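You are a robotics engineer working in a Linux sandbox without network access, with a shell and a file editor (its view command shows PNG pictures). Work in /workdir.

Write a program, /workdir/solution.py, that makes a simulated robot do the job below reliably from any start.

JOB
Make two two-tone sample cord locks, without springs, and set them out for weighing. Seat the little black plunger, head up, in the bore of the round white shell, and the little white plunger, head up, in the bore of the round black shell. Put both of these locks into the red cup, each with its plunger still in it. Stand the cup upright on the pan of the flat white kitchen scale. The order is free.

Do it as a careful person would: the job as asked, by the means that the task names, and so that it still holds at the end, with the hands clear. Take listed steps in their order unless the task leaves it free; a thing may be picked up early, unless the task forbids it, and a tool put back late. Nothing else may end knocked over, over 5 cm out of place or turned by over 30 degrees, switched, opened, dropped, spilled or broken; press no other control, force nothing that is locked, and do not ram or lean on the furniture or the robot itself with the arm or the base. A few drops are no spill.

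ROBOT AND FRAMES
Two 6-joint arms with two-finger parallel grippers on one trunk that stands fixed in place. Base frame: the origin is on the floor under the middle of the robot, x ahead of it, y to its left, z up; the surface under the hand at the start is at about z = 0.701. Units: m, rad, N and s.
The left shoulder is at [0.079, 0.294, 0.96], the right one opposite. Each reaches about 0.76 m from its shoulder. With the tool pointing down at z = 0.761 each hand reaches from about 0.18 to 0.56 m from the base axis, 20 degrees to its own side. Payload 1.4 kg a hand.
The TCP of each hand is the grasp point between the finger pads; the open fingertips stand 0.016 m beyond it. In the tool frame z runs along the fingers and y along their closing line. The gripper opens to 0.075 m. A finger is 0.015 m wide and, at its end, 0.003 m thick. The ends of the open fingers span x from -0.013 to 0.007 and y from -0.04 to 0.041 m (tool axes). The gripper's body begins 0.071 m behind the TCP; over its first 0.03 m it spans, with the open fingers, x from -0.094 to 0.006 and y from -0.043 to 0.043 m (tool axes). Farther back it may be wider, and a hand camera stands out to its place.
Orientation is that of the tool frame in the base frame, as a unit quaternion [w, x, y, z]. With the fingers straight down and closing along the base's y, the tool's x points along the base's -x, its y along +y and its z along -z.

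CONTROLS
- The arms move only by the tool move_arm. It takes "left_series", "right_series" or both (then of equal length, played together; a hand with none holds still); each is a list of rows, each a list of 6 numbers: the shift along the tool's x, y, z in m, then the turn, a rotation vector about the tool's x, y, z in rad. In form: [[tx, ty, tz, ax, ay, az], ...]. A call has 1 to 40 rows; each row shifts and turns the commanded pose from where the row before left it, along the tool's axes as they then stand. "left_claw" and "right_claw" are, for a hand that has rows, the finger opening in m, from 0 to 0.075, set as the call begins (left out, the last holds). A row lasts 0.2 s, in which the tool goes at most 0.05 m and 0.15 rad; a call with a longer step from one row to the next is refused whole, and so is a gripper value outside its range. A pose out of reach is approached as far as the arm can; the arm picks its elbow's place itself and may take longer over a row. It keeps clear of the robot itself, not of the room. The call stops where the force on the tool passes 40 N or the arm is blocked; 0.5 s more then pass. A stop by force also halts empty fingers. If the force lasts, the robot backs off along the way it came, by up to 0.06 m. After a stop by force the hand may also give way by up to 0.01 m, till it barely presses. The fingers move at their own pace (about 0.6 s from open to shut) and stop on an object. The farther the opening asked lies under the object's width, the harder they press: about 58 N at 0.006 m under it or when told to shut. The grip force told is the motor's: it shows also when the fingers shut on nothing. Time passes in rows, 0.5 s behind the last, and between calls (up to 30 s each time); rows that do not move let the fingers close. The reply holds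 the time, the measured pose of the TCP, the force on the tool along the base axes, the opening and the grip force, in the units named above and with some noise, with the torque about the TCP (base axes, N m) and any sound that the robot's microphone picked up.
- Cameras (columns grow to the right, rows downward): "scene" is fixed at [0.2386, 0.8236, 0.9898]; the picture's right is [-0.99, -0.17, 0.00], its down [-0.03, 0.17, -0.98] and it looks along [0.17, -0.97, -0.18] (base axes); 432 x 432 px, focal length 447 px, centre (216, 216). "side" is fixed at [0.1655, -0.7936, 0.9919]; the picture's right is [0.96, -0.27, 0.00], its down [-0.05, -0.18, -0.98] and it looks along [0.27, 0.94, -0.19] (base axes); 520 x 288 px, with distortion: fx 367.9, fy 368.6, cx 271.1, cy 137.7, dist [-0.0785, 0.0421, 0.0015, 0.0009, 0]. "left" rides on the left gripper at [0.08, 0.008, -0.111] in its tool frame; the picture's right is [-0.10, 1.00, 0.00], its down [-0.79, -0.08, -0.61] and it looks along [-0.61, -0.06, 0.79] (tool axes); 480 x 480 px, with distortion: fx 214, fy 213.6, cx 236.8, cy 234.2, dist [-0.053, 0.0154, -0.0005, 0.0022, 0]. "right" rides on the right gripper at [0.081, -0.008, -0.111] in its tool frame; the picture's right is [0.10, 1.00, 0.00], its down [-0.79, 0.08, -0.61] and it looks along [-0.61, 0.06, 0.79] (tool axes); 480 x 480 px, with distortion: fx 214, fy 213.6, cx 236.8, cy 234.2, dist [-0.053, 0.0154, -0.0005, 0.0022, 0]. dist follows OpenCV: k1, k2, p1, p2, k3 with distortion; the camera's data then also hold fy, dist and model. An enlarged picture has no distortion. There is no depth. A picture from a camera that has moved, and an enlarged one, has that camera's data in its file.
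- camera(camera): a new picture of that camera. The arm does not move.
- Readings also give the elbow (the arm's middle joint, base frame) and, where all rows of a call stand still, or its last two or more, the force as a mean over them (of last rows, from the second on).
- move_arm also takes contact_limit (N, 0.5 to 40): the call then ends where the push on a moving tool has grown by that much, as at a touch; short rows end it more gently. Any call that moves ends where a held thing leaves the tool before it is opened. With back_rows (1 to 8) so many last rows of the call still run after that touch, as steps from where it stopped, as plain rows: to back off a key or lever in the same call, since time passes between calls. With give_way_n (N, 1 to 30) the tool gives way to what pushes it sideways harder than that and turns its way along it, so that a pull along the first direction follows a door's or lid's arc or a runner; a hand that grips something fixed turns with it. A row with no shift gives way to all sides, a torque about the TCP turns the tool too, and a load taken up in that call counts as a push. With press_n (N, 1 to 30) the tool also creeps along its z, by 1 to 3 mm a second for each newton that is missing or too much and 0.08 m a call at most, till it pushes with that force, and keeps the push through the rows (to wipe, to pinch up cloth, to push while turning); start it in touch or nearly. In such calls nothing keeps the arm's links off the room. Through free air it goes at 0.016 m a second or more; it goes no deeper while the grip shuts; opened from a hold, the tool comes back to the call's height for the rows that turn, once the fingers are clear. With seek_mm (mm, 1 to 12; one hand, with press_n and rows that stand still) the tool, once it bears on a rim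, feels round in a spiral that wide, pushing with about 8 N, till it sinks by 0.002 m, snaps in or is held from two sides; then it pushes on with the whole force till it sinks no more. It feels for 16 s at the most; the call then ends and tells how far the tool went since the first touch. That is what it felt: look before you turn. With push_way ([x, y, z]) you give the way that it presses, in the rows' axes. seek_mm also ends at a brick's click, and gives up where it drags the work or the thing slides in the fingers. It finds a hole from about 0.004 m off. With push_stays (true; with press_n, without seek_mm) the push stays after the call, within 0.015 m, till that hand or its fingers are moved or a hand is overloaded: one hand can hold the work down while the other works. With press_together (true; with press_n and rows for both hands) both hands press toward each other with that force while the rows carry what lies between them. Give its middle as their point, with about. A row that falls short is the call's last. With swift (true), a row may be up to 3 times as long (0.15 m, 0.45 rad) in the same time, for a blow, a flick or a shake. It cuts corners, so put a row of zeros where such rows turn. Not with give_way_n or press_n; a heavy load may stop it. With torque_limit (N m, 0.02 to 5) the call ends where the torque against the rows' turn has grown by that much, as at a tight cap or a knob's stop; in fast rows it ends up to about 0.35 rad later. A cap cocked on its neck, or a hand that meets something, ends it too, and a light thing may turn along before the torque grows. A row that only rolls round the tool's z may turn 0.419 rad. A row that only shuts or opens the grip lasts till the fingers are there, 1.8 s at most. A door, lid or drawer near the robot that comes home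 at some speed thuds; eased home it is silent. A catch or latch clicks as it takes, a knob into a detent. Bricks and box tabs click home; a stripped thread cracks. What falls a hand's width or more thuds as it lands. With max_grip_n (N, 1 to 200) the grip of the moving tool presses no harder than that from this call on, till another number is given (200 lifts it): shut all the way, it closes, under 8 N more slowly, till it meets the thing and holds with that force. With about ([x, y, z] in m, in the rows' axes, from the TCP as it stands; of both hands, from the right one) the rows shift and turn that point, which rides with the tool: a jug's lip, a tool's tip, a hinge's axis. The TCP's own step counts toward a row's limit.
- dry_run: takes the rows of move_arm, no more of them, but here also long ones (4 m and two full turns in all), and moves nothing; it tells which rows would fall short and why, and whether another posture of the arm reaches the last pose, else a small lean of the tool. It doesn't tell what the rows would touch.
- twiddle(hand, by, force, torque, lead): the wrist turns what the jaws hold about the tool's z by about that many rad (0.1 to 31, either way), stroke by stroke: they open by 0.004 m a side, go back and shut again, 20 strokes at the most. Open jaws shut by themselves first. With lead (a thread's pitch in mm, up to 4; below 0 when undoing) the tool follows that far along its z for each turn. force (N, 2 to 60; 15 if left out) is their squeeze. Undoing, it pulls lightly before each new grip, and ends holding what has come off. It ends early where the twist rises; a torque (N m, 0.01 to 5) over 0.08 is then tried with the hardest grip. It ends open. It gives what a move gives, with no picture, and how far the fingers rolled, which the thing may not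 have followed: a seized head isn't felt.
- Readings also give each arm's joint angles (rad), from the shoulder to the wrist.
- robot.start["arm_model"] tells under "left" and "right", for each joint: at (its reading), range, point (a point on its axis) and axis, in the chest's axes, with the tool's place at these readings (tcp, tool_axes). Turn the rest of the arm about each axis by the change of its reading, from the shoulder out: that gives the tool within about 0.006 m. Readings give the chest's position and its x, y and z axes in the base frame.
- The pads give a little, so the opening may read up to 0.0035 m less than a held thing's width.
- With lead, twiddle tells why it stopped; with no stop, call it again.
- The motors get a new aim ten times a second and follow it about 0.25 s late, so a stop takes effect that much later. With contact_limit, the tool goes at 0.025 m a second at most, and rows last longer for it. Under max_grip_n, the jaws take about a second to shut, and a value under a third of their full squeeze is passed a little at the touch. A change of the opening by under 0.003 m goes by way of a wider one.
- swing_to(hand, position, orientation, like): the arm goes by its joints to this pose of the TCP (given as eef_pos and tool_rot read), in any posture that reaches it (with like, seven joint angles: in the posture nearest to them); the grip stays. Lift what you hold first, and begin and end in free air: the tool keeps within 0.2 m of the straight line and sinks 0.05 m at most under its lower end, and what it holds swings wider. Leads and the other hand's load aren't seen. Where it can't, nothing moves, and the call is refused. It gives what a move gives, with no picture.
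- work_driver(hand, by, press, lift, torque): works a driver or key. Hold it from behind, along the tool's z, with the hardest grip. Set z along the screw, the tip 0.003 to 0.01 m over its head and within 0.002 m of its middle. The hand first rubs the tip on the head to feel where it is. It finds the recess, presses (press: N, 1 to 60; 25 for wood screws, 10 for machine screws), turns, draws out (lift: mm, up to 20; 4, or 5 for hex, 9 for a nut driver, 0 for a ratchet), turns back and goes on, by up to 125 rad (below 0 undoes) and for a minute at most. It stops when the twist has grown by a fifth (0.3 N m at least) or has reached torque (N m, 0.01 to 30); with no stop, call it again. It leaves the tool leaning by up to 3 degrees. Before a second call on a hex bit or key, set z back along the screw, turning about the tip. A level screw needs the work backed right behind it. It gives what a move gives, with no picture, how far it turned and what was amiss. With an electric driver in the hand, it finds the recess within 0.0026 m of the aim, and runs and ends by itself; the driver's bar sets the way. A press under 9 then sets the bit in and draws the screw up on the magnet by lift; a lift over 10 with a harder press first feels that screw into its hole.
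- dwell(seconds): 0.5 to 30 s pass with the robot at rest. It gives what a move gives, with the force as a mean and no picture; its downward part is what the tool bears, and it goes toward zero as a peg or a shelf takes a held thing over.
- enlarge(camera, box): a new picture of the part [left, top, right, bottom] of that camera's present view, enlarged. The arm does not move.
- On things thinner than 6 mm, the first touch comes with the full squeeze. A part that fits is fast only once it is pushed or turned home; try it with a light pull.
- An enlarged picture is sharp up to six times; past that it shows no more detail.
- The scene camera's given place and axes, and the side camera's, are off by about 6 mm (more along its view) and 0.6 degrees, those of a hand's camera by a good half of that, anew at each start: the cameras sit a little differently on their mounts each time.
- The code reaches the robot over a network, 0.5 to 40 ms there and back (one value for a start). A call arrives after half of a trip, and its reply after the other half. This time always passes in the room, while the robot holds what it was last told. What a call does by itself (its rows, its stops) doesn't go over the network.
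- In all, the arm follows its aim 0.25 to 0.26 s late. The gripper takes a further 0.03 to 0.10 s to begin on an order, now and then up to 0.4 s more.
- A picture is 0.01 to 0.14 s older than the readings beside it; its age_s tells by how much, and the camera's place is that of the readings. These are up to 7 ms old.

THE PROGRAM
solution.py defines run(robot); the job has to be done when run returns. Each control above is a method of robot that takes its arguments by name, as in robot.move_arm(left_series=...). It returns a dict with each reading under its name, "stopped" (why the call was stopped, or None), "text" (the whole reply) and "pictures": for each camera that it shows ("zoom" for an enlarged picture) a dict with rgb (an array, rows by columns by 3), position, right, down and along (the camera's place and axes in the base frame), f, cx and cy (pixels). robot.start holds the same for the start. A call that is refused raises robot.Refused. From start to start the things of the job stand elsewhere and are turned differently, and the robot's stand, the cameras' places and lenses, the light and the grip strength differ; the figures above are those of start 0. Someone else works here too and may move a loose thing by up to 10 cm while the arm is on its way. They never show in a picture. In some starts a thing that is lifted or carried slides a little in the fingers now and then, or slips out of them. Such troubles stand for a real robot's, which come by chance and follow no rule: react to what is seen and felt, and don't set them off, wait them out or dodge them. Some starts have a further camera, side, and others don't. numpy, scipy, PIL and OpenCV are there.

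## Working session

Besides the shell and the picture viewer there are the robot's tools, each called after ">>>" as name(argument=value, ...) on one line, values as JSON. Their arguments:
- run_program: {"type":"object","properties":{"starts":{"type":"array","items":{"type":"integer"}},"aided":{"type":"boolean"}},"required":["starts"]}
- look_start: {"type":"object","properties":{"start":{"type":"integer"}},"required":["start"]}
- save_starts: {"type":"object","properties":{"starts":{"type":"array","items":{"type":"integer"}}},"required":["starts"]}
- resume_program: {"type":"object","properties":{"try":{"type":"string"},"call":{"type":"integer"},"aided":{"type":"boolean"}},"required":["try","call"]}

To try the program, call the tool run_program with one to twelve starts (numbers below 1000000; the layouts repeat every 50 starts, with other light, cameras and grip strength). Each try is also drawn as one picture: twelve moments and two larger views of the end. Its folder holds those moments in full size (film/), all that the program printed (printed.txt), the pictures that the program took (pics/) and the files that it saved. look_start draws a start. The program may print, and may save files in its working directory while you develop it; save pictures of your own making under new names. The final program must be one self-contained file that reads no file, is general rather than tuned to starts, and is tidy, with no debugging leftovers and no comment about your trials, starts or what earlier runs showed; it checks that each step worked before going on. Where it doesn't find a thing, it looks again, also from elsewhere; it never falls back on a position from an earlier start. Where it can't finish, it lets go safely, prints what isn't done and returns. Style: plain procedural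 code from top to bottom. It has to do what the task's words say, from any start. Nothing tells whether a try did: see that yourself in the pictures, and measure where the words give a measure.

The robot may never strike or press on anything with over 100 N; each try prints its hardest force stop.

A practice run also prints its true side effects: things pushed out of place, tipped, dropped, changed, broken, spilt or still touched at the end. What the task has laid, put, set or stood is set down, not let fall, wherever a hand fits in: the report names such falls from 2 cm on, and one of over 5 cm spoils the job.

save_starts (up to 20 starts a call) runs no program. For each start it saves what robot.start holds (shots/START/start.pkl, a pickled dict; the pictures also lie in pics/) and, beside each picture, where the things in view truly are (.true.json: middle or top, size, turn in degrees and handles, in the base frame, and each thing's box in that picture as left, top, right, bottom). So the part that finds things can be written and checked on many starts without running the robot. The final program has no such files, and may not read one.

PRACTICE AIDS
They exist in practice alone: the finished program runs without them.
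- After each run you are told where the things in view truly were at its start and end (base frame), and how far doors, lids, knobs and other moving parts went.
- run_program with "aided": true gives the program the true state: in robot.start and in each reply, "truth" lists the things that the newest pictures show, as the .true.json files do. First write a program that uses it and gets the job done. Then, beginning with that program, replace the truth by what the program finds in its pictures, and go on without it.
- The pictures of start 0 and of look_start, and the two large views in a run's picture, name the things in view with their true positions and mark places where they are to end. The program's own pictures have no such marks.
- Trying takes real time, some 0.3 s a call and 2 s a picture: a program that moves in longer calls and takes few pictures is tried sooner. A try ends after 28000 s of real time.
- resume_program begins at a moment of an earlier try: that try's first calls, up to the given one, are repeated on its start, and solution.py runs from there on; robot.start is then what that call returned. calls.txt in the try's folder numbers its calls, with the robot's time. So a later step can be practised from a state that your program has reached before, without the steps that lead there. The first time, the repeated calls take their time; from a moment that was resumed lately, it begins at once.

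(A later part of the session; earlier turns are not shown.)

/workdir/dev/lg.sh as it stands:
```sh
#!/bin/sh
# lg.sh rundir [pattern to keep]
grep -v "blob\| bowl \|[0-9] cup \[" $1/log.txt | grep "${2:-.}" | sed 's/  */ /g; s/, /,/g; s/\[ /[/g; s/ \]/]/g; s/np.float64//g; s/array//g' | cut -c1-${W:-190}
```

>>> run_program(starts=[281,377,600,601,602,603,604,605,606,607,608,609])

```text
start 281: the program ran to its end; ended at 747 s after 518 calls; force stops 0; side effects: none; picture: runs/055_start281/film.png
truly, at the start (base frame, m): cord lock plunger middle [0.424, -0.047, 0.709], turned 123.0 degrees; shell bore top [0.626, 0.027, 0.702], turned 13.0 degrees; cord lock plunger middle [0.478, -0.024, 0.709], turned 24.0 degrees; shell bore top [0.633, 0.138, 0.702], turned 175.0 degrees; cord lock shell middle [0.633, 0.138, 0.709], turned 175.0 degrees; red cup for rejects middle [0.59, -0.11, 0.734], turned 180.0 degrees; cord lock shell middle [0.626, 0.027, 0.709], turned 13.0 degrees; kitchen scale pan top [0.56, -0.308, 0.719], turned 180.0 degrees; plastic box middle [0.3, -0.191, 0.74], turned -147.0 degrees; kitchen scale tare button middle [0.505, -0.204, 0.72], slid to -0.0 (shut 0.0, open 0.002); bowl of soapy water middle [0.088, -0.275, 0.725], turned 180.0 degrees; kitchen scale middle [0.56, -0.29, 0.71], turned 180.0 degrees; captive push button middle [0.235, -0.507, 0.712], slid to -0.0 (shut 0.0, open 0.003); cord lock middle [0.261, -0.517, 0.713], turned 55.0 degrees; cord lock middle [0.233, -0.514, 0.713], turned -145.0 degrees; drawcord middle [0.52, -0.45, 0.702]
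truly, at the end (base frame, m): cord lock plunger middle [0.599, -0.328, 0.731], turned 107.0 degrees; shell bore top [0.587, -0.327, 0.733], turned 39.0 degrees; cord lock plunger middle [0.604, -0.311, 0.733], turned -64.0 degrees; shell bore top [0.604, -0.311, 0.724], turned 121.0 degrees; cord lock shell middle [0.604, -0.311, 0.731], turned 121.0 degrees; red cup for rejects middle [0.584, -0.314, 0.752], turned -171.0 degrees; cord lock shell middle [0.593, -0.328, 0.732], turned 39.0 degrees; kitchen scale pan top [0.56, -0.308, 0.719], turned 180.0 degrees; cord lock middle [0.261, -0.517, 0.713], turned 55.0 degrees; captive push button middle [0.235, -0.507, 0.712], slid to -0.0 (shut 0.0, open 0.003); captive push button middle [0.262, -0.525, 0.712], slid to -0.0 (shut 0.0, open 0.003); cord lock middle [0.233, -0.514, 0.713], turned -145.0 degrees; cord lock middle [0.196, -0.518, 0.713], turned 128.0 degrees; plastic box middle [0.3, -0.191, 0.74], turned -147.0 degrees; captive push button middle [0.195, -0.526, 0.712], slid to -0.0 (shut 0.0, open 0.003); captive push button middle [0.228, -0.552, 0.712], slid to -0.0 (shut 0.0, open 0.003)
truly, parts that move: kitchen scale tare button slides from 0 (shut) to 2 (open) mm: -0 at the start, -0 to -0 on the way, -0 at the end; captive push button slides from 0 (shut) to 3 (open) mm: -0 at the start, -0 to -0 on the way, -0 at the end
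Not done: the black plunger was not heard to latch in the white shell.

start 377: the program ran to its end; ended at 600 s after 460 calls; force stops 0; side effects: none; picture: runs/055_start377/film.png
truly, at the start (base frame, m): cord lock plunger middle [0.521, 0.161, 0.709], turned -60.0 degrees; shell bore top [0.59, 0.117, 0.702], turned 47.0 degrees; cord lock plunger middle [0.471, 0.176, 0.709], turned -91.0 degrees; shell bore top [0.567, 0.031, 0.702], turned 177.0 degrees; cord lock shell middle [0.567, 0.031, 0.709], turned 177.0 degrees; red cup for rejects middle [0.64, -0.06, 0.734], turned 180.0 degrees; cord lock shell middle [0.59, 0.117, 0.709], turned 47.0 degrees; kitchen scale pan top [0.61, -0.258, 0.719], turned 180.0 degrees; plastic box middle [0.35, -0.141, 0.74], turned -147.0 degrees; bowl of soapy water middle [0.138, -0.225, 0.725], turned 180.0 degrees; kitchen scale tare button middle [0.555, -0.154, 0.72], slid to -0.0 (shut 0.0, open 0.002)
truly, at the end (base frame, m): cord lock plunger middle [0.603, -0.249, 0.733], turned 122.0 degrees; shell bore top [0.603, -0.249, 0.724], turned -56.0 degrees; cord lock plunger middle [0.602, -0.274, 0.733], turned 117.0 degrees; shell bore top [0.602, -0.274, 0.724], turned 117.0 degrees; cord lock shell middle [0.602, -0.274, 0.731], turned 117.0 degrees; red cup for rejects middle [0.603, -0.256, 0.752], turned 99.0 degrees; cord lock shell middle [0.603, -0.249, 0.731], turned -56.0 degrees; kitchen scale pan top [0.61, -0.258, 0.719], turned 180.0 degrees; captive push button middle [0.285, -0.457, 0.712], slid to -0.0 (shut 0.0, open 0.003); cord lock middle [0.283, -0.464, 0.713], turned -145.0 degrees; cord lock middle [0.311, -0.467, 0.713], turned 55.0 degrees; cord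 lock middle [0.246, -0.468, 0.713], turned 128.0 degrees; captive push button middle [0.245, -0.476, 0.712], slid to -0.0 (shut 0.0, open 0.003); yellow tray for finished locks middle [0.26, -0.49, 0.717], turned 178.0 degrees; captive push button middle [0.201, -0.455, 0.712], slid to -0.0 (shut 0.0, open 0.003); captive push button middle [0.278, -0.502, 0.712], slid to -0.0 (shut 0.0, open 0.003)
truly, parts that move: kitchen scale tare button slides from 0 (shut) to 2 (open) mm: -0 at the start, -0 to -0 on the way, -0 at the end; captive push button slides from 0 (shut) to 3 (open) mm: -0 at the start, -0 to -0 on the way, -0 at the end

start 600: the program ran to its end; ended at 313 s after 260 calls; force stops 0; side effects: none; picture: runs/055_start600/film.png
truly, at the start (base frame, m): cord lock plunger middle [0.312, -0.017, 0.709], turned -18.0 degrees; shell bore top [0.344, 0.056, 0.702], turned -69.0 degrees; cord lock plunger middle [0.287, -0.134, 0.709], turned 135.0 degrees; shell bore top [0.244, 0.106, 0.702], turned -97.0 degrees; cord lock shell middle [0.244, 0.106, 0.709], turned -97.0 degrees; red cup for rejects middle [0.46, 0.14, 0.734], turned -90.0 degrees; cord lock shell middle [0.344, 0.056, 0.709], turned -69.0 degrees; kitchen scale pan top [0.658, 0.11, 0.719], turned -90.0 degrees; cord lock middle [0.458, 0.279, 0.718], turned 20.0 degrees; captive push button middle [0.459, 0.3, 0.724], slid to -0.0 (shut 0.0, open 0.003); cord lock middle [0.473, 0.259, 0.718], turned -3.0 degrees; cord lock middle [0.459, 0.3, 0.717], turned -157.0 degrees; cord lock middle [0.491, 0.259, 0.718], turned -14.0 degrees; cord lock middle [0.463, 0.326, 0.718], turned 151.0 degrees; cord lock middle [0.489, 0.298, 0.718], turned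 122.0 degrees; captive push button middle [0.493, 0.303, 0.722], slid to -0.0 (shut 0.0, open 0.003)
truly, at the end (base frame, m): cord lock plunger middle [0.631, 0.128, 0.733], turned -60.0 degrees; shell bore top [0.631, 0.128, 0.724], turned -58.0 degrees; cord lock plunger middle [0.656, 0.118, 0.733], turned -29.0 degrees; shell bore top [0.656, 0.118, 0.724], turned -27.0 degrees; cord lock shell middle [0.656, 0.118, 0.731], turned -27.0 degrees; red cup for rejects middle [0.64, 0.122, 0.752], turned -98.0 degrees; cord lock shell middle [0.631, 0.128, 0.731], turned -58.0 degrees; kitchen scale pan top [0.658, 0.11, 0.719], turned -90.0 degrees; captive push button middle [0.459, 0.3, 0.724], slid to -0.0 (shut 0.0, open 0.003); cord lock middle [0.463, 0.326, 0.718], turned 151.0 degrees; cord lock middle [0.477, 0.348, 0.718], turned -66.0 degrees; cord lock middle [0.459, 0.3, 0.717], turned -157.0 degrees; cord lock middle [0.458, 0.279, 0.718], turned 20.0 degrees; cord lock middle [0.482, 0.324, 0.718], turned 180.0 degrees; captive push button middle [0.5, 0.333, 0.724], slid to -0.0 (shut 0.0, open 0.003); captive push button middle [0.493, 0.303, 0.722], slid to -0.0 (shut 0.0, open 0.003)
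truly, parts that move: captive push button slides from 0 (shut) to 3 (open) mm: -0 at the start, -0 to -0 on the way, -0 at the end; kitchen scale tare button slides from 0 (shut) to 2 (open) mm: -0 at the start, -0 to -0 on the way, -0 at the end

start 601: the program ran to its end; ended at 297 s after 236 calls; force stops 0; side effects: none; picture: runs/055_start601/film.png
truly, at the start (base frame, m): cord lock plunger middle [0.341, -0.04, 0.709], turned -123.0 degrees; shell bore top [0.316, 0.046, 0.702], turned -125.0 degrees; cord lock plunger middle [0.261, -0.028, 0.709], turned -68.0 degrees; shell bore top [0.368, 0.05, 0.702], turned -14.0 degrees; cord lock shell middle [0.368, 0.05, 0.709], turned -14.0 degrees; red cup for rejects middle [0.51, 0.09, 0.734], turned -90.0 degrees; cord lock shell middle [0.316, 0.046, 0.709], turned -125.0 degrees; kitchen scale pan top [0.708, 0.06, 0.719], turned -90.0 degrees; captive push button middle [0.509, 0.25, 0.724], slid to -0.0 (shut 0.0, open 0.003); cord lock middle [0.508, 0.229, 0.718], turned 20.0 degrees; cord lock middle [0.523, 0.209, 0.718], turned -3.0 degrees; cord lock middle [0.509, 0.25, 0.717], turned -157.0 degrees; cord lock middle [0.513, 0.276, 0.718], turned 151.0 degrees; cord lock middle [0.541, 0.209, 0.718], turned -14.0 degrees; cord lock middle [0.539, 0.248, 0.718], turned 122.0 degrees; cord lock middle [0.532, 0.274, 0.718], turned 180.0 degrees
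truly, at the end (base frame, m): cord lock plunger middle [0.682, 0.072, 0.733], turned -130.0 degrees; shell bore top [0.682, 0.072, 0.724], turned -129.0 degrees; cord lock plunger middle [0.704, 0.056, 0.733], turned -48.0 degrees; shell bore top [0.704, 0.056, 0.724], turned -45.0 degrees; cord lock shell middle [0.704, 0.056, 0.731], turned -45.0 degrees; red cup for rejects middle [0.687, 0.066, 0.752], turned -112.0 degrees; cord lock shell middle [0.682, 0.072, 0.731], turned -129.0 degrees; kitchen scale pan top [0.708, 0.06, 0.719], turned -90.0 degrees; cord lock middle [0.513, 0.276, 0.718], turned 151.0 degrees; cord lock middle [0.527, 0.298, 0.718], turned -66.0 degrees; captive push button middle [0.509, 0.25, 0.724], slid to -0.0 (shut 0.0, open 0.003); cord lock middle [0.509, 0.25, 0.717], turned -157.0 degrees; cord lock middle [0.532, 0.274, 0.718], turned 180.0 degrees; cord lock middle [0.508, 0.229, 0.718], turned 20.0 degrees; cord lock middle [0.561, 0.306, 0.718], turned -26.0 degrees; cord lock middle [0.55, 0.283, 0.717], turned 16.0 degrees
truly, parts that move: captive push button slides from 0 (shut) to 3 (open) mm: -0 at the start, -0 to -0 on the way, -0 at the end; kitchen scale tare button slides from 0 (shut) to 2 (open) mm: -0 at the start, -0 to -0 on the way, -0 at the end

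start 602: the program ran to its end; ended at 344 s after 278 calls; force stops 0; side effects: none; picture: runs/055_start602/film.png
truly, at the start (base frame, m): cord lock plunger middle [0.303, 0.046, 0.709], turned 101.0 degrees; shell bore top [0.396, 0.047, 0.702], turned 139.0 degrees; cord lock plunger middle [0.333, -0.121, 0.709], turned 163.0 degrees; shell bore top [0.44, 0.181, 0.702], turned -18.0 degrees; cord lock shell middle [0.44, 0.181, 0.709], turned -18.0 degrees; red cup for rejects middle [0.51, 0.14, 0.734], turned -90.0 degrees; cord lock shell middle [0.396, 0.047, 0.709], turned 139.0 degrees; kitchen scale pan top [0.708, 0.11, 0.719], turned -90.0 degrees; cord lock middle [0.508, 0.279, 0.718], turned 20.0 degrees; cord lock middle [0.509, 0.3, 0.717], turned -157.0 degrees; cord lock middle [0.523, 0.259, 0.718], turned -3.0 degrees; cord lock middle [0.513, 0.326, 0.718], turned 151.0 degrees; cord lock middle [0.541, 0.259, 0.718], turned -14.0 degrees; cord lock middle [0.539, 0.298, 0.718], turned 122.0 degrees; cord lock middle [0.532, 0.324, 0.718], turned 180.0 degrees; cord lock middle [0.527, 0.348, 0.718], turned -66.0 degrees
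truly, at the end (base frame, m): cord lock plunger middle [0.688, 0.125, 0.733], turned 162.0 degrees; shell bore top [0.688, 0.125, 0.724], turned 157.0 degrees; cord lock plunger middle [0.712, 0.118, 0.733], turned 170.0 degrees; shell bore top [0.712, 0.118, 0.724], turned -11.0 degrees; cord lock shell middle [0.712, 0.118, 0.731], turned -11.0 degrees; red cup for rejects middle [0.696, 0.122, 0.752], turned -92.0 degrees; cord lock shell middle [0.688, 0.125, 0.731], turned 157.0 degrees; kitchen scale pan top [0.708, 0.11, 0.719], turned -90.0 degrees; cord lock middle [0.513, 0.326, 0.718], turned 151.0 degrees; cord lock middle [0.509, 0.3, 0.717], turned -157.0 degrees; cord lock middle [0.527, 0.348, 0.718], turned -66.0 degrees; cord lock middle [0.508, 0.279, 0.718], turned 20.0 degrees; cord lock middle [0.532, 0.324, 0.718], turned 180.0 degrees; cord lock middle [0.539, 0.298, 0.718], turned 122.0 degrees; cord lock middle [0.55, 0.333, 0.717], turned 16.0 degrees; cord lock middle [0.523, 0.259, 0.718], turned -3.0 degrees
truly, parts that move: captive push button slides from 0 (shut) to 3 (open) mm: -0 at the start, -0 to -0 on the way, -0 at the end; kitchen scale tare button slides from 0 (shut) to 2 (open) mm: -0 at the start, -0 to -0 on the way, -0 at the end

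start 603: the program ran to its end; ended at 282 s after 241 calls; force stops 0; side effects: none; picture: runs/055_start603/film.png
truly, at the start (base frame, m): cord lock plunger middle [0.282, 0.036, 0.709], turned -89.0 degrees; shell bore top [0.288, 0.262, 0.702], turned 109.0 degrees; cord lock plunger middle [0.269, -0.068, 0.709], turned -19.0 degrees; shell bore top [0.399, 0.109, 0.702], turned 107.0 degrees; cord lock shell middle [0.399, 0.109, 0.709], turned 107.0 degrees; red cup for rejects middle [0.51, 0.19, 0.734], turned -90.0 degrees; cord lock shell middle [0.288, 0.262, 0.709], turned 109.0 degrees; kitchen scale pan top [0.708, 0.16, 0.719], turned -90.0 degrees; cord lock middle [0.508, 0.329, 0.718], turned 20.0 degrees; cord lock middle [0.509, 0.35, 0.717], turned -157.0 degrees; cord lock middle [0.523, 0.309, 0.718], turned -3.0 degrees; cord lock middle [0.513, 0.376, 0.718], turned 151.0 degrees; cord lock middle [0.532, 0.374, 0.718], turned 180.0 degrees; cord lock middle [0.541, 0.309, 0.718], turned -14.0 degrees; cord lock middle [0.539, 0.348, 0.718], turned 122.0 degrees; cord lock middle [0.527, 0.398, 0.718], turned -66.0 degrees
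truly, at the end (base frame, m): cord lock plunger middle [0.679, 0.151, 0.731], turned -80.0 degrees; shell bore top [0.672, 0.16, 0.736], turned 107.0 degrees; cord lock plunger middle [0.696, 0.14, 0.731], turned -45.0 degrees; shell bore top [0.706, 0.145, 0.736], turned 137.0 degrees; cord lock shell middle [0.7, 0.142, 0.733], turned 137.0 degrees; red cup for rejects middle [0.694, 0.162, 0.752], turned -103.0 degrees; cord lock shell middle [0.676, 0.155, 0.733], turned 107.0 degrees; kitchen scale pan top [0.708, 0.16, 0.719], turned -90.0 degrees; cord lock middle [0.513, 0.376, 0.718], turned 151.0 degrees; cord lock middle [0.509, 0.35, 0.717], turned -157.0 degrees; cord lock middle [0.508, 0.329, 0.718], turned 20.0 degrees; cord lock middle [0.527, 0.398, 0.718], turned -66.0 degrees; cord lock middle [0.532, 0.374, 0.718], turned 180.0 degrees; cord lock middle [0.523, 0.309, 0.718], turned -3.0 degrees; cord lock middle [0.539, 0.348, 0.718], turned 122.0 degrees; captive push button middle [0.55, 0.383, 0.724], slid to -0.0 (shut 0.0, open 0.003)
truly, parts that move: captive push button slides from 0 (shut) to 3 (open) mm: -0 at the start, -0 to -0 on the way, -0 at the end; kitchen scale tare button slides from 0 (shut) to 2 (open) mm: -0 at the start, -0 to -0 on the way, -0 at the end

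start 604: the program ran to its end; ended at 279 s after 232 calls; force stops 0; side effects: none; picture: runs/055_start604/film.png
truly, at the start (base frame, m): cord lock plunger middle [0.288, -0.077, 0.709], turned -18.0 degrees; shell bore top [0.245, 0.185, 0.702], turned -74.0 degrees; cord lock plunger middle [0.298, 0.069, 0.709], turned -80.0 degrees; shell bore top [0.319, 0.193, 0.702], turned -51.0 degrees; cord lock shell middle [0.319, 0.193, 0.709], turned -51.0 degrees; red cup for rejects middle [0.47, 0.197, 0.734], turned -179.0 degrees; cord lock shell middle [0.245, 0.185, 0.709], turned -74.0 degrees; kitchen scale pan top [0.658, 0.16, 0.719], turned -90.0 degrees; captive push button middle [0.459, 0.35, 0.724], slid to -0.0 (shut 0.0, open 0.003); cord lock middle [0.458, 0.329, 0.718], turned 20.0 degrees; cord lock middle [0.459, 0.35, 0.717], turned -157.0 degrees; cord lock middle [0.473, 0.309, 0.718], turned -3.0 degrees; cord lock middle [0.463, 0.376, 0.718], turned 151.0 degrees; captive push button middle [0.472, 0.317, 0.716], slid to -0.0 (shut 0.0, open 0.003); captive push button middle [0.46, 0.383, 0.717], slid to -0.0 (shut 0.0, open 0.003); cord lock middle [0.482, 0.374, 0.718], turned 180.0 degrees
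truly, at the end (base frame, m): cord lock plunger middle [0.642, 0.152, 0.733], turned 68.0 degrees; shell bore top [0.642, 0.152, 0.724], turned 68.0 degrees; cord lock plunger middle [0.652, 0.175, 0.733], turned 67.0 degrees; shell bore top [0.652, 0.175, 0.724], turned 66.0 degrees; cord lock shell middle [0.652, 0.175, 0.731], turned 66.0 degrees; red cup for rejects middle [0.646, 0.16, 0.752], turned 172.0 degrees; cord lock shell middle [0.642, 0.152, 0.731], turned 68.0 degrees; kitchen scale pan top [0.658, 0.16, 0.719], turned -90.0 degrees; captive push button middle [0.459, 0.35, 0.724], slid to -0.0 (shut 0.0, open 0.003); captive push button middle [0.46, 0.383, 0.717], slid to -0.0 (shut 0.0, open 0.003); cord lock middle [0.463, 0.376, 0.718], turned 151.0 degrees; cord lock middle [0.459, 0.35, 0.717], turned -157.0 degrees; cord lock middle [0.458, 0.329, 0.718], turned 20.0 degrees; cord lock middle [0.477, 0.398, 0.718], turned -66.0 degrees; cord lock middle [0.482, 0.374, 0.718], turned 180.0 degrees; captive push button middle [0.48, 0.381, 0.716], slid to -0.0 (shut 0.0, open 0.003)
truly, parts that move: captive push button slides from 0 (shut) to 3 (open) mm: -0 at the start, -0 to -0 on the way, -0 at the end; kitchen scale tare button slides from 0 (shut) to 2 (open) mm: -0 at the start, -0 to -0 on the way, -0 at the end

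start 605: the program ran to its end; ended at 320 s after 259 calls; force stops 0; side effects: none; picture: runs/055_start605/film.png
truly, at the start (base frame, m): cord lock plunger middle [0.394, -0.016, 0.709], turned 123.0 degrees; shell bore top [0.289, 0.236, 0.702], turned -1.0 degrees; cord lock plunger middle [0.283, -0.115, 0.709], turned -14.0 degrees; shell bore top [0.269, 0.084, 0.702], turned 10.0 degrees; cord lock shell middle [0.269, 0.084, 0.709], turned 10.0 degrees; red cup for rejects middle [0.428, 0.148, 0.734], turned 95.0 degrees; cord lock shell middle [0.289, 0.236, 0.709], turned -1.0 degrees; kitchen scale pan top [0.658, 0.11, 0.719], turned -90.0 degrees; captive push button middle [0.459, 0.3, 0.724], slid to -0.0 (shut 0.0, open 0.003); cord lock middle [0.458, 0.279, 0.718], turned 20.0 degrees; cord lock middle [0.473, 0.259, 0.718], turned -3.0 degrees; cord lock middle [0.459, 0.3, 0.717], turned -157.0 degrees; cord lock middle [0.463, 0.326, 0.718], turned 151.0 degrees; cord lock middle [0.491, 0.259, 0.718], turned -14.0 degrees; cord lock middle [0.489, 0.298, 0.718], turned 122.0 degrees; cord lock middle [0.482, 0.324, 0.718], turned 180.0 degrees
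truly, at the end (base frame, m): cord lock plunger middle [0.643, 0.102, 0.731], turned 157.0 degrees; shell bore top [0.646, 0.114, 0.734], turned -22.0 degrees; cord lock plunger middle [0.66, 0.096, 0.732], turned -78.0 degrees; shell bore top [0.665, 0.104, 0.733], turned -77.0 degrees; cord lock shell middle [0.661, 0.098, 0.732], turned -77.0 degrees; red cup for rejects middle [0.65, 0.115, 0.752], turned 92.0 degrees; cord lock shell middle [0.644, 0.107, 0.733], turned -22.0 degrees; kitchen scale pan top [0.658, 0.11, 0.719], turned -90.0 degrees; captive push button middle [0.459, 0.3, 0.724], slid to -0.0 (shut 0.0, open 0.003); cord lock middle [0.463, 0.326, 0.718], turned 151.0 degrees; cord lock middle [0.477, 0.348, 0.718], turned -66.0 degrees; cord lock middle [0.459, 0.3, 0.717], turned -157.0 degrees; cord lock middle [0.482, 0.324, 0.718], turned 180.0 degrees; cord lock middle [0.458, 0.279, 0.718], turned 20.0 degrees; captive push button middle [0.5, 0.333, 0.724], slid to -0.0 (shut 0.0, open 0.003); cord lock middle [0.5, 0.333, 0.717], turned 16.0 degrees
truly, parts that move: captive push button slides from 0 (shut) to 3 (open) mm: -0 at the start, -0 to -0 on the way, -0 at the end; kitchen scale tare button slides from 0 (shut) to 2 (open) mm: -0 at the start, -0 to -0 on the way, -0 at the end

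start 606: the program ran to its end; ended at 410 s after 318 calls; force stops 0; side effects: none; picture: runs/055_start606/film.png
truly, at the start (base frame, m): cord lock plunger middle [0.272, -0.01, 0.709], turned 53.0 degrees; shell bore top [0.353, 0.225, 0.702], turned 18.0 degrees; cord lock plunger middle [0.445, -0.139, 0.709], turned 155.0 degrees; shell bore top [0.411, 0.072, 0.702], turned -118.0 degrees; cord lock shell middle [0.411, 0.072, 0.709], turned -118.0 degrees; red cup for rejects middle [0.515, 0.093, 0.734], turned -168.0 degrees; cord lock shell middle [0.353, 0.225, 0.709], turned 18.0 degrees; kitchen scale pan top [0.708, 0.06, 0.719], turned -90.0 degrees; captive push button middle [0.509, 0.25, 0.724], slid to -0.0 (shut 0.0, open 0.003); cord lock middle [0.508, 0.229, 0.718], turned 20.0 degrees; cord lock middle [0.509, 0.25, 0.717], turned -157.0 degrees; cord lock middle [0.523, 0.209, 0.718], turned -3.0 degrees; cord lock middle [0.513, 0.276, 0.718], turned 151.0 degrees; cord lock middle [0.541, 0.209, 0.718], turned -14.0 degrees; cord lock middle [0.539, 0.248, 0.718], turned 122.0 degrees; cord lock middle [0.532, 0.274, 0.718], turned 180.0 degrees
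truly, at the end (base frame, m): cord lock plunger middle [0.686, 0.074, 0.733], turned 179.0 degrees; shell bore top [0.686, 0.074, 0.724], turned -1.0 degrees; cord lock plunger middle [0.708, 0.06, 0.733], turned 57.0 degrees; shell bore top [0.708, 0.06, 0.724], turned -124.0 degrees; cord lock shell middle [0.708, 0.06, 0.731], turned -124.0 degrees; red cup for rejects middle [0.693, 0.07, 0.752], turned 178.0 degrees; cord lock shell middle [0.686, 0.074, 0.731], turned -1.0 degrees; kitchen scale pan top [0.708, 0.06, 0.719], turned -90.0 degrees; cord lock middle [0.513, 0.276, 0.718], turned 151.0 degrees; cord lock middle [0.527, 0.298, 0.718], turned -66.0 degrees; captive push button middle [0.509, 0.25, 0.724], slid to -0.0 (shut 0.0, open 0.003); cord lock middle [0.509, 0.25, 0.717], turned -157.0 degrees; cord lock middle [0.532, 0.274, 0.718], turned 180.0 degrees; cord lock middle [0.508, 0.229, 0.718], turned 20.0 degrees; captive push button middle [0.55, 0.283, 0.724], slid to -0.0 (shut 0.0, open 0.003); cord lock middle [0.561, 0.306, 0.718], turned -26.0 degrees
truly, parts that move: captive push button slides from 0 (shut) to 3 (open) mm: -0 at the start, -0 to -0 on the way, -0 at the end; kitchen scale tare button slides from 0 (shut) to 2 (open) mm: -0 at the start, -0 to -0 on the way, -0 at the end

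start 607: the program ran to its end; ended at 356 s after 276 calls; force stops 0; side effects: none; picture: runs/055_start607/film.png
truly, at the start (base frame, m): cord lock plunger middle [0.272, -0.117, 0.709], turned 126.0 degrees; shell bore top [0.219, 0.205, 0.702], turned 95.0 degrees; cord lock plunger middle [0.369, 0.043, 0.709], turned 41.0 degrees; shell bore top [0.29, 0.1, 0.702], turned -127.0 degrees; cord lock shell middle [0.29, 0.1, 0.709], turned -127.0 degrees; red cup for rejects middle [0.46, 0.14, 0.734], turned -90.0 degrees; cord lock shell middle [0.219, 0.205, 0.709], turned 95.0 degrees; kitchen scale pan top [0.658, 0.11, 0.719], turned -90.0 degrees; cord lock middle [0.458, 0.279, 0.718], turned 20.0 degrees; captive push button middle [0.459, 0.301, 0.724], slid to -0.0 (shut 0.0, open 0.003); cord lock middle [0.473, 0.259, 0.718], turned -3.0 degrees; cord lock middle [0.459, 0.301, 0.717], turned -157.0 degrees; cord lock middle [0.491, 0.259, 0.718], turned -14.0 degrees; cord lock middle [0.463, 0.326, 0.718], turned 151.0 degrees; cord lock middle [0.489, 0.298, 0.718], turned 122.0 degrees; cord lock middle [0.482, 0.324, 0.718], turned 180.0 degrees
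truly, at the end (base frame, m): cord lock plunger middle [0.636, 0.123, 0.733], turned 140.0 degrees; shell bore top [0.636, 0.123, 0.724], turned 139.0 degrees; cord lock plunger middle [0.659, 0.113, 0.733], turned 91.0 degrees; shell bore top [0.659, 0.113, 0.724], turned -90.0 degrees; cord lock shell middle [0.659, 0.113, 0.731], turned -90.0 degrees; red cup for rejects middle [0.647, 0.119, 0.752], turned -98.0 degrees; cord lock shell middle [0.636, 0.123, 0.731], turned 139.0 degrees; kitchen scale pan top [0.658, 0.11, 0.719], turned -90.0 degrees; captive push button middle [0.459, 0.301, 0.724], slid to -0.0 (shut 0.0, open 0.003); cord lock middle [0.463, 0.326, 0.718], turned 151.0 degrees; cord lock middle [0.477, 0.348, 0.718], turned -66.0 degrees; cord lock middle [0.459, 0.301, 0.717], turned -157.0 degrees; cord lock middle [0.458, 0.279, 0.718], turned 20.0 degrees; cord lock middle [0.482, 0.324, 0.718], turned 180.0 degrees; cord lock middle [0.489, 0.298, 0.718], turned 122.0 degrees; cord lock middle [0.505, 0.314, 0.718], turned 96.0 degrees
truly, parts that move: captive push button slides from 0 (shut) to 3 (open) mm: -0 at the start, -0 to -0 on the way, -0 at the end; kitchen scale tare button slides from 0 (shut) to 2 (open) mm: -0 at the start, -0 to -0 on the way, -0 at the end

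start 608: the program ran to its end; ended at 409 s after 333 calls; force stops 0; side effects: none; picture: runs/055_start608/film.png
truly, at the start (base frame, m): cord lock plunger middle [0.309, 0.151, 0.709], turned 69.0 degrees; shell bore top [0.351, 0.27, 0.702], turned -83.0 degrees; cord lock plunger middle [0.316, -0.08, 0.709], turned 68.0 degrees; shell bore top [0.392, 0.222, 0.702], turned 142.0 degrees; cord lock shell middle [0.392, 0.222, 0.709], turned 142.0 degrees; red cup for rejects middle [0.46, 0.19, 0.734], turned -90.0 degrees; cord lock shell middle [0.351, 0.27, 0.709], turned -83.0 degrees; kitchen scale pan top [0.658, 0.16, 0.719], turned -90.0 degrees; cord lock middle [0.458, 0.329, 0.718], turned 20.0 degrees; captive push button middle [0.459, 0.35, 0.724], slid to -0.0 (shut 0.0, open 0.003); cord lock middle [0.473, 0.309, 0.718], turned -3.0 degrees; captive push button middle [0.472, 0.317, 0.716], slid to -0.0 (shut 0.0, open 0.003); cord lock middle [0.459, 0.35, 0.717], turned -157.0 degrees; cord lock middle [0.463, 0.376, 0.718], turned 151.0 degrees; cord lock middle [0.491, 0.309, 0.718], turned -14.0 degrees; captive push button middle [0.46, 0.383, 0.717], slid to -0.0 (shut 0.0, open 0.003)
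truly, at the end (base frame, m): cord lock plunger middle [0.647, 0.159, 0.733], turned -88.0 degrees; shell bore top [0.647, 0.159, 0.724], turned 90.0 degrees; cord lock plunger middle [0.639, 0.182, 0.733], turned -81.0 degrees; shell bore top [0.639, 0.182, 0.724], turned -82.0 degrees; cord lock shell middle [0.639, 0.182, 0.731], turned -82.0 degrees; red cup for rejects middle [0.644, 0.165, 0.752], turned -60.0 degrees; cord lock shell middle [0.647, 0.159, 0.731], turned 90.0 degrees; kitchen scale pan top [0.658, 0.16, 0.719], turned -90.0 degrees; captive push button middle [0.459, 0.35, 0.724], slid to -0.0 (shut 0.0, open 0.003); captive push button middle [0.46, 0.383, 0.717], slid to -0.0 (shut 0.0, open 0.003); cord lock middle [0.463, 0.376, 0.718], turned 151.0 degrees; cord lock middle [0.459, 0.35, 0.717], turned -157.0 degrees; cord lock middle [0.458, 0.329, 0.718], turned 20.0 degrees; cord lock middle [0.477, 0.398, 0.718], turned -66.0 degrees; cord lock middle [0.482, 0.374, 0.718], turned 180.0 degrees; captive push button middle [0.472, 0.317, 0.716], slid to -0.0 (shut 0.0, open 0.003)
truly, parts that move: captive push button slides from 0 (shut) to 3 (open) mm: -0 at the start, -0 to -0 on the way, -0 at the end; kitchen scale tare button slides from 0 (shut) to 2 (open) mm: -0 at the start, -0 to -0 on the way, -0 at the end

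start 609: the program ran to its end; ended at 304 s after 246 calls; force stops 0; side effects: none; picture: runs/055_start609/film.png
truly, at the start (base frame, m): cord lock plunger middle [0.237, -0.058, 0.709], turned 128.0 degrees; shell bore top [0.312, 0.214, 0.702], turned 48.0 degrees; cord lock plunger middle [0.257, -0.146, 0.709], turned 53.0 degrees; shell bore top [0.315, -0.101, 0.702], turned -89.0 degrees; cord lock shell middle [0.315, -0.101, 0.709], turned -89.0 degrees; red cup for rejects middle [0.329, 0.116, 0.734], turned -109.0 degrees; cord lock shell middle [0.312, 0.214, 0.709], turned 48.0 degrees; kitchen scale pan top [0.658, 0.06, 0.719], turned -90.0 degrees; captive push button middle [0.459, 0.25, 0.724], slid to -0.0 (shut 0.0, open 0.003); cord lock middle [0.458, 0.229, 0.718], turned 20.0 degrees; cord lock middle [0.473, 0.209, 0.718], turned -3.0 degrees; cord lock middle [0.459, 0.25, 0.717], turned -157.0 degrees; cord lock middle [0.491, 0.209, 0.718], turned -14.0 degrees; cord lock middle [0.463, 0.276, 0.718], turned 151.0 degrees; captive push button middle [0.46, 0.283, 0.717], slid to -0.0 (shut 0.0, open 0.003); cord lock middle [0.489, 0.248, 0.718], turned 122.0 degrees
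truly, at the end (base frame, m): cord lock plunger middle [0.646, 0.06, 0.733], turned -113.0 degrees; shell bore top [0.646, 0.06, 0.724], turned 68.0 degrees; cord lock plunger middle [0.634, 0.087, 0.733], turned 165.0 degrees; shell bore top [0.634, 0.087, 0.724], turned -13.0 degrees; cord lock shell middle [0.634, 0.087, 0.731], turned -13.0 degrees; red cup for rejects middle [0.644, 0.069, 0.752], turned -47.0 degrees; cord lock shell middle [0.646, 0.06, 0.731], turned 68.0 degrees; kitchen scale pan top [0.658, 0.06, 0.719], turned -90.0 degrees; captive push button middle [0.46, 0.283, 0.717], slid to -0.0 (shut 0.0, open 0.003); cord lock middle [0.477, 0.298, 0.718], turned -66.0 degrees; cord lock middle [0.463, 0.276, 0.718], turned 151.0 degrees; captive push button middle [0.459, 0.25, 0.724], slid to -0.0 (shut 0.0, open 0.003); cord lock middle [0.459, 0.25, 0.717], turned -157.0 degrees; cord lock middle [0.482, 0.274, 0.718], turned 180.0 degrees; captive push button middle [0.5, 0.283, 0.724], slid to -0.0 (shut 0.0, open 0.003); cord lock middle [0.458, 0.229, 0.718], turned 20.0 degrees
truly, parts that move: captive push button slides from 0 (shut) to 3 (open) mm: -0 at the start, -0 to -0 on the way, -0 at the end; kitchen scale tare button slides from 0 (shut) to 2 (open) mm: -0 at the start, -0 to -0 on the way, -0 at the end
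```

```bash
cd /workdir; W=150 dev/lg.sh runs/055_start281 | grep -v " hole \|scale \|bowl\|blob\| miss \| cup " | cut -c1-150 | head -220
```

```text
 30.7 #23 CALIBRATED [0.04 0.55 0.12 -1.69 -0.14 -0.72 -0.16 1.45 1.11 0.35 0.38 -0.16] 0.419 8
 30.7 #23 SEAT black [('shell','black'),('plunger','white')] 2.108 5.397 left 0.500
 30.7 #23 SHIFT ('shell','black') [0.34 0.04 0.7] 1.269 left 0.700
 71.2 #23 HAND left [0.37 0.08 0.7] [([3. ,1.1,-6.2]),([3.2,1. ,-5.1]),([3.1,1.1,-5.9])]
 71.2 #23 over left ('shell','black') 0.090 0.282 [0.63 0.14 0.71 -0.27 0.7 0.]
 74.9 #24 over left ('shell','black') 0.040 0.558 [0.64 0.14 0.71 -0.28 0.7 0.]
 87.9 #30 grip 18.200
 90.6 #31 held [0.38 -0. 14.43] [0.6 -0.03 13.85 0.] 0.662
 90.6 #31 set down ('shell','black') [0.34 0.04 0.71 -0.75 0.7 0.]
 96.4 #31 sank 7.504 [339.33 40.98 715.07]
 97.6 #31 sank 6.723 [338.62 42.08 708.35]
 98.7 #31 sank 2.040 [340.38 40.75 706.28]
102.4 #31 SEAT black [('shell','black'),('plunger','white')] 2.108 2.108 right 0.300
125.4 #31 HAND right [0.4 -0.34 0.7] [([-1.5,0.4,-6.9]),([-1.5,0.4,-7.2]),([-1.5,0.3,-6.9])]
125.4 #31 over right ('shell','black') 0.090 0.000 [0.34 0.04 0.71 0.88 0.3 0.]
129.8 #33 MOVED ('shell','black') [-10.9 23.8 -0.]
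129.8 #33 over right ('shell','black') 0.040 0.000 [0.33 0.06 0.71 0.93 0.3 0.]
132.9 #34 over right ('shell','black') 0.040 0.473 [0.32 0.06 0.71 1.99 0.3 0.]
136.3 #35 over right ('plunger','white') 0.090 0.828 [0.48 -0.02 0.71 0.13 0.3 0.]
141.3 #37 over right ('plunger','white') 0.040 0.823 [0.48 -0.01 0.71 0.16 0.3 0.]
144.5 #38 SEAT black [] 1.810 2.645 right 0.300
144.5 #38 over right ('plunger','white') 0.040 1.565 [0.47 -0.01 0.71 0.17 0.3 0.]
175.5 #51 SEAT black [] 1.867 2.616 right 0.200
175.5 #51 over right ('plunger','white') 0.040 2.136 [0.47 -0.01 0.71 0.92 0.2 0.]
207.3 #63 grip 8.600
210.0 #64 held [3.82 0. 17.55] [0.69 0.07 15.94 -6.21] 0.831
210.0 #64 over right ('shell','black') 0.040 0.685 [0.32 0.06 0.71 -0.11 0.2 0.]
214.4 #66 held [0.69 0.07 15.94] [0.85 0.04 15.77 -0.39] 0.830
227.2 #75 OVER 7 [0.6 -0.4 -3.3] 
229.1 #76 IN True [0.8 -0.2 4.7] 
231.0 #77 IN True [1.3 0. 5.9] 
234.6 #77 LET GO 
234.6 #77 PUSH ('shell','black') 0.200 left 0.000
239.9 #77 over left ('shell','black') 0.090 0.000 [0.32 0.06 0.71 -0.74 0. 0.]
243.7 #79 MOVED ('shell','black') [18.42 -17.34 0.]
243.7 #79 over left ('shell','black') 0.040 0.005 [0.34 0.04 0.71 -0.74 0. 0.]
254.6 #84 heard: snap
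256.9 #84 pushed 5 [-1.8 -1.7 -9.8] 
256.9 #84 ended [-1.8 -1.7 -9.8]
258.8 #85 SNAPPED True 
260.1 #85 FILL black 1.408 right 0.550
265.2 #85 over right ('shell','black') 0.090 0.009 [0.34 0.04 0.71 0.73 0.55 0.]
269.6 #87 MOVED ('shell','black') [-9.53 23.05 0.]
269.6 #87 over right ('shell','black') 0.040 0.000 [0.33 0.06 0.71 0.93 0.55 0.]
281.5 #93 grip 16.900
284.2 #94 held [5.63 0. 15.27] [1.67 0.04 14.72 0.] 0.812
292.4 #96 depth [0.8 0.5 -47.]
295.9 #96 SEAT white [('shell','white'),('plunger','black')] 0.569 7.981 left 0.700
295.9 #96 SHIFT ('shell','white') [0.34 0.04 0.7] 3.080 left 0.700
329.7 #96 over left ('shell','white') 0.090 1.892 [0.63 0.03 0.71 -0.44 0.7 0.]
334.4 #98 over left ('shell','white') 0.040 2.110 [0.63 0.02 0.71 -0.45 0.7 0.]
343.9 #102 grip 18.200
346.6 #103 held [-1.77 0. 13.39] [-1.81 -0.1 13.01 0.] 0.691
346.6 #103 set down ('shell','white') [0.34 0.04 0.71 -0.75 0.7 0.]
351.8 #103 sank 7.929 [341.9 41.11 717.36]
353.0 #103 sank 7.455 [341.46 41.64 709.91]
354.1 #103 sank 3.909 [342.96 39.43 705.99]
355.4 #103 sank -0.324 [348. 35.46 706.3]
358.9 #103 SEAT white [('shell','white'),('plunger','black')] 0.769 0.799 right 0.200
368.9 #103 over right ('shell','white') 0.090 0.030 [0.35 0.03 0.71 0.86 0.2 0.]
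373.3 #105 MOVED ('shell','white') [-9.25 24.05 -0.]
373.3 #105 over right ('shell','white') 0.040 0.132 [0.34 0.06 0.71 0.91 0.2 0.]
376.6 #106 over right ('shell','white') 0.040 0.452 [0.33 0.06 0.71 1.82 0.2 0.]
379.7 #107 over right ('shell','white') 0.040 0.463 [0.33 0.06 0.71 0.02 0.2 0.]
384.5 #108 over right ('plunger','black') 0.090 0.089 [0.42 -0.04 0.71 0.77 0.2 0.]
387.4 #110 over right ('plunger','black') 0.040 0.095 [0.42 -0.03 0.71 0.79 0.2 0.]
391.0 #111 SEAT white [] 0.541 1.158 right 0.200
391.0 #111 over right ('plunger','black') 0.040 0.678 [0.42 -0.03 0.71 0.05 0.2 0.]
417.3 #118 grip 9.100
420.0 #119 held [-1.19 -0. 16.53] [-1.59 -0.2 17. -5.85] 0.759
420.0 #119 over right ('shell','white') 0.040 0.329 [0.34 0.05 0.71 1.66 0.2 0.]
425.6 #121 held [-1.59 -0.2 17.] [-1.56 -0.17 16.95 -0.15] 0.803
433.5 #127 OVER 4 [0.9 -0. -1.4] 
435.4 #128 IN True [2.2 0.8 6.3] 
437.4 #128 over right ('shell','white') 0.040 0.294 [0.33 0.05 0.71 1.67 0.2 0.]
440.0 #130 held [-1.56 -0.17 16.95] [-1.48 -0.12 16.83 -0.57] 0.840
443.0 #133 OVER 1 [0. 0. -1.9] 
444.9 #134 IN True [-0.3 -0.5 3.1] 
446.8 #135 IN True [-0.6 -0.9 2.9] 
448.7 #136 IN True [0.6 -0.4 5.8] 
452.3 #136 LET GO 
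452.3 #136 PUSH ('shell','white') 0.200 left 0.000
458.2 #136 over left ('shell','white') 0.090 0.000 [0.33 0.06 0.71 -0.73 0. 0.]
462.0 #138 MOVED ('shell','white') [15.75 -20.69 0.]
462.0 #138 over left ('shell','white') 0.040 0.034 [0.35 0.04 0.71 -0.74 0. 0.]
474.3 #142 pushed 5 [-2.3 -0.2 -8.1] 
476.4 #143 pushed 10 [-2.2 -0.1 -8.7] 
478.5 #144 pushed 15 [-2.5 -1.1 -8.5] 
478.5 #144 ended [-2.5 -1.1 -8.5]
480.4 #145 SNAPPED False 
481.7 #146 head [((8.6),0.57),((10.0),0.31),((13.9),0.25)]
481.7 #146 PUSH ('shell','white') 0.257 left 0.000
481.7 #146 over left ('shell','white') 0.040 0.257 [0.35 0.03 0.71 0.01 0. 0.]
495.9 #152 pushed 5 [-0.7 0.5 -9.1] 
498.0 #153 pushed 10 [-1.5 1.6 -7.5] 
500.1 #154 pushed 15 [-0.7 0.5 -8.5] 
500.1 #154 ended [-0.7 0.5 -8.5]
502.0 #155 SNAPPED False 
503.4 #156 head [((9.3),0.61),((9.3),0.61),((14.0),0.26)]
503.4 #156 FILL white inf left 0.000
503.4 #156 MOVE CUP [0.45 0.04 0.7] 0.983 right [0.58 -0.09 0.75 0.77 0.65 -0.16] [0.43 0.07 0.75 0.72 0.65 -0.16]
531.7 #159 pinched 4.200
532.6 #160 holds 1.000
535.6 #161 holds 1.000
537.6 #161 sank 8.226 [453.83 40.26 781.35]
538.7 #161 sank 9.862 [452.13 38.09 771.51]
539.9 #161 sank 3.738 [452.93 39.38 767.68]
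541.1 #161 sank 0.895 [452.82 39.53 766.79]
546.1 #161 FILL white 0.991 left 0.210
550.5 #161 over left ('shell','white') 0.040 0.779 [0.35 0.04 0.71 -1.34 0.21 0.]
561.5 #165 grip 17.700
564.2 #166 held [1.42 -0. 12.72] [0.82 -0.05 12.06 0.] 0.882
568.9 #167 NO CUP
568.9 #167 SEARCH cup
578.4 #170 depth [-2.5 -0.5 -47.8]
586.3 #170 PEER 1.635 left
595.1 #172 SCALE 0.543 right [0.56 -0.27 0.77 0.14 0.5 -0.16]
611.4 #172 MOVE CUP [0.57 -0.31 0.72] 0.544 right [0.44 0.05 0.75 0.97 0.5 -0.16] [0.57 -0.28 0.77 0.12 0.5 -0.16]
630.6 #175 pinched 3.900
632.0 #176 holds 1.000
635.7 #177 holds 1.000
637.7 #177 sank 6.228 [568.84 -312.91 795.01]
638.9 #177 sank 7.588 [568.05 -312.76 787.42]
640.0 #177 sank 5.942 [568.72 -312.69 781.47]
641.2 #177 sank 1.770 [570.83 -312.63 779.69]
647.4 #178 SCALE 0.515 right [0.57 -0.28 0.77 0.12 0.5 -0.16]
658.9 #179 MOVE CUP [0.57 -0.32 0.72] 0.514 right [0.57 -0.28 0.77 0.12 0.5 -0.16] [0.57 -0.28 0.77 0.12 0.5 -0.16]
675.4 #181 pinched 4.700
676.4 #182 holds 1.000
677.6 #183 holds 1.000
679.5 #183 sank 9.203 [570.04 -315.05 797.27]
680.7 #183 sank 10.288 [566.7 -315.5 786.84]
681.9 #183 sank 5.223 [567.38 -315.23 781.52]
683.0 #183 sank 1.447 [569.83 -315.35 780.14]
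689.2 #184 SCALE 0.513 right [0.57 -0.28 0.77 0.12 0.5 -0.16]
700.7 #185 MOVE CUP [0.57 -0.32 0.72] 0.511 right [0.57 -0.28 0.77 0.12 0.5 -0.16] [0.57 -0.28 0.77 0.12 0.5 -0.16]
717.5 #187 pinched 3.400
718.4 #188 holds 1.000
719.7 #189 holds 1.000
721.6 #189 sank 10.790 [568.83 -315.19 797.55]
722.8 #189 sank 8.800 [567.47 -314.82 788.81]
724.0 #189 sank 7.198 [566.94 -315.16 781.59]
725.1 #189 sank 1.473 [570.8 -315.17 780.11]
731.3 #190 SCALE 0.515 right [0.57 -0.28 0.77 0.12 0.5 -0.16]
743.1 #191 OFF True [6. 27. 9.] [-2.95 1.93 56.89]
```

```bash
cd /workdir; for s in 603 605; do echo == $s; W=170 dev/lg.sh runs/055_start$s | grep  "FILL\|depth\|in cup\|PEER\|SCALE\|MOVE CUP\|pinch\|sank\|OFF\|holds\|heard\|STOP"; done
```

```text
== 603
101.6 #46 heard: snap
107.0 #47 FILL black 0.000 left 0.550
126.0 #55 depth [2. -0.6 -44.]
191.9 #83 heard: snap
197.1 #84 FILL white 0.341 left 0.210
217.0 #93 depth [0.8 0.2 -47.1]
220.3 #93 PEER 1.280 left
227.0 #95 in cup black 1.750 [20. -2.5 0.]
227.0 #95 in cup white 0.436 [-5.5 1.5 0.]
227.0 #95 in cup black 0.133 [21. 18.5 0.]
227.0 #95 in cup white 0.076 [6. -19.5 0.]
227.0 #95 SCALE 2.394 left [0.69 0.13 0.77 -0.51 0.92 0.16]
242.1 #95 MOVE CUP [0.7 0.17 0.72] 2.304 left [0.51 0.15 0.75 -0.39 0.85 0.16] [0.68 0.14 0.77 -0.5 0.85 0.16]
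253.1 #97 pinch miss [-0.4 1.3 -0.6]
260.7 #97 pinched 5.200
262.0 #98 holds 1.000
264.2 #99 holds 1.000
266.1 #99 sank 7.809 [693.54 169.54 791.49]
267.2 #99 sank 2.666 [695.5 168.93 788.76]
268.4 #99 sank 5.361 [696.01 168.53 783.39]
269.5 #99 sank 3.112 [697.64 168.39 780.28]
270.6 #99 sank -0.435 [700.82 168.16 780.71]
277.3 #100 OFF True [-12. 3. -1.] [-0.1 -0.61 57.]
== 605
141.1 #62 heard: snap
146.4 #63 FILL black 0.106 left 0.550
164.8 #70 depth [3.1 0.1 -45.1]
237.6 #93 heard: snap
242.8 #94 FILL white 0.162 left 0.210
260.6 #102 depth [0.2 -0.8 -46.6]
263.9 #102 PEER 0.671 left
269.2 #104 in cup black 1.635 [17. -6. 0.]
269.2 #104 in cup white 0.425 [-7.5 4. 0.]
269.2 #104 in cup black 0.080 [19.5 -20. 0.]
269.2 #104 in cup white 0.072 [4.5 -20. 0.]
269.2 #104 SCALE 1.701 left [0.63 0.07 0.77 -0.77 0.75 0.16]
282.4 #104 MOVE CUP [0.64 0.12 0.72] 1.495 left [0.41 0.11 0.75 -0.56 0.75 0.16] [0.63 0.08 0.77 -0.6 0.75 0.16]
292.3 #106 pinch miss [0.9 0.7 1.4]
299.7 #106 pinched 4.900
301.0 #107 holds 1.000
303.6 #108 holds 1.000
305.5 #108 sank 6.446 [643.19 117.5 795.96]
306.6 #108 sank 6.790 [642.58 117.91 789.16]
307.7 #108 sank 3.067 [643.86 117.25 786.12]
308.9 #108 sank 0.729 [647.09 116.22 785.48]
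314.9 #109 OFF True [-7. 5. 6.] [-1.94 -0.26 56.97]
```

```bash
cd /workdir; cat dev/tv.py; W=150 dev/lg.sh runs/055_start281 | awk '/ 641.2/{f=1} f' | grep -v "sank\|holds\|bowl" | head -60; ls runs/055_start603 runs/055_start603/film; tail -45 runs/055_start603/calls.txt | cut -c1-170
```

```text
# tv.py run:i ... : whole close-ups with fit and finger mask
import sys,pickle,cv2,numpy as np
ims=[];C={}
for a in sys.argv[1:]:
    r,ii=a.split(':');T=C.setdefault(r,pickle.load(open('runs/'+r+'/trace.pkl','rb')))
    for i in ii.split(','):
        t=T[int(i)];p=t['picture'];im=(255*(p['rgb'][...,::-1]/255.)**0.7).astype(np.uint8).copy()
        m=p['open'].astype(np.uint8);im[(m>0)&(cv2.erode(m,np.ones((3,3),np.uint8))==0)]=(255,0,0)
        for q in t['at'][::2]: cv2.circle(im,tuple(np.round(q).astype(int).tolist()),1,(0,0,255),-1)
        im=cv2.resize(im,(320,320),interpolation=cv2.INTER_AREA);cv2.putText(im,f"{r[-2:]} {i} {t['kind']}",(3,14),0,0.45,(0,200,0),1);ims.append(im)
cols=min(4,len(ims))
while len(ims)%cols: ims.append(ims[0]*0)
cv2.imwrite('view/a.png',np.vstack([np.hstack(ims[i:i+cols]) for i in range(0,len(ims),cols)]))
runs/055_start603:
calls.txt
film
film.png
log.txt
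peer.pkl
pics
printed.txt
solution.py
trace.pkl

runs/055_start603/film:
00_0s.png
01_17s.png
02_44s.png
03_67s.png
04_84s.png
05_104s.png
06_117s.png
07_142s.png
08_168s.png
09_197s.png
10_242s.png
11_282s.png
197 205.5 s enlarge
198 208.1 s move_arm
199 209.1 s move_arm
200 210.8 s move_arm
201 210.8 s enlarge
202 213.9 s move_arm
203 213.9 s enlarge
204 215.4 s move_arm
205 215.4 s enlarge
206 217.0 s move_arm
207 218.5 s move_arm
208 220.3 s move_arm
209 227.0 s move_arm
210 227.0 s enlarge
211 227.1 s enlarge
212 242.1 s move_arm
213 242.1 s enlarge
214 250.2 s move_arm
215 250.2 s enlarge
216 251.3 s move_arm
217 251.3 s enlarge
218 253.1 s move_arm
219 255.2 s move_arm
220 256.1 s move_arm
221 257.5 s move_arm
222 259.0 s move_arm
223 260.7 s move_arm
224 262.0 s move_arm
225 262.0 s enlarge
226 264.2 s move_arm
227 264.2 s enlarge
228 265.0 s move_arm
229 266.1 s move_arm
230 267.2 s move_arm
231 268.4 s move_arm
232 269.5 s move_arm
233 270.6 s move_arm
234 271.6 s move_arm
235 273.5 s move_arm
236 274.6 s move_arm
237 275.6 s move_arm
238 277.3 s move_arm
239 277.3 s enlarge
240 278.6 s enlarge
241 281.9 s move_arm
```

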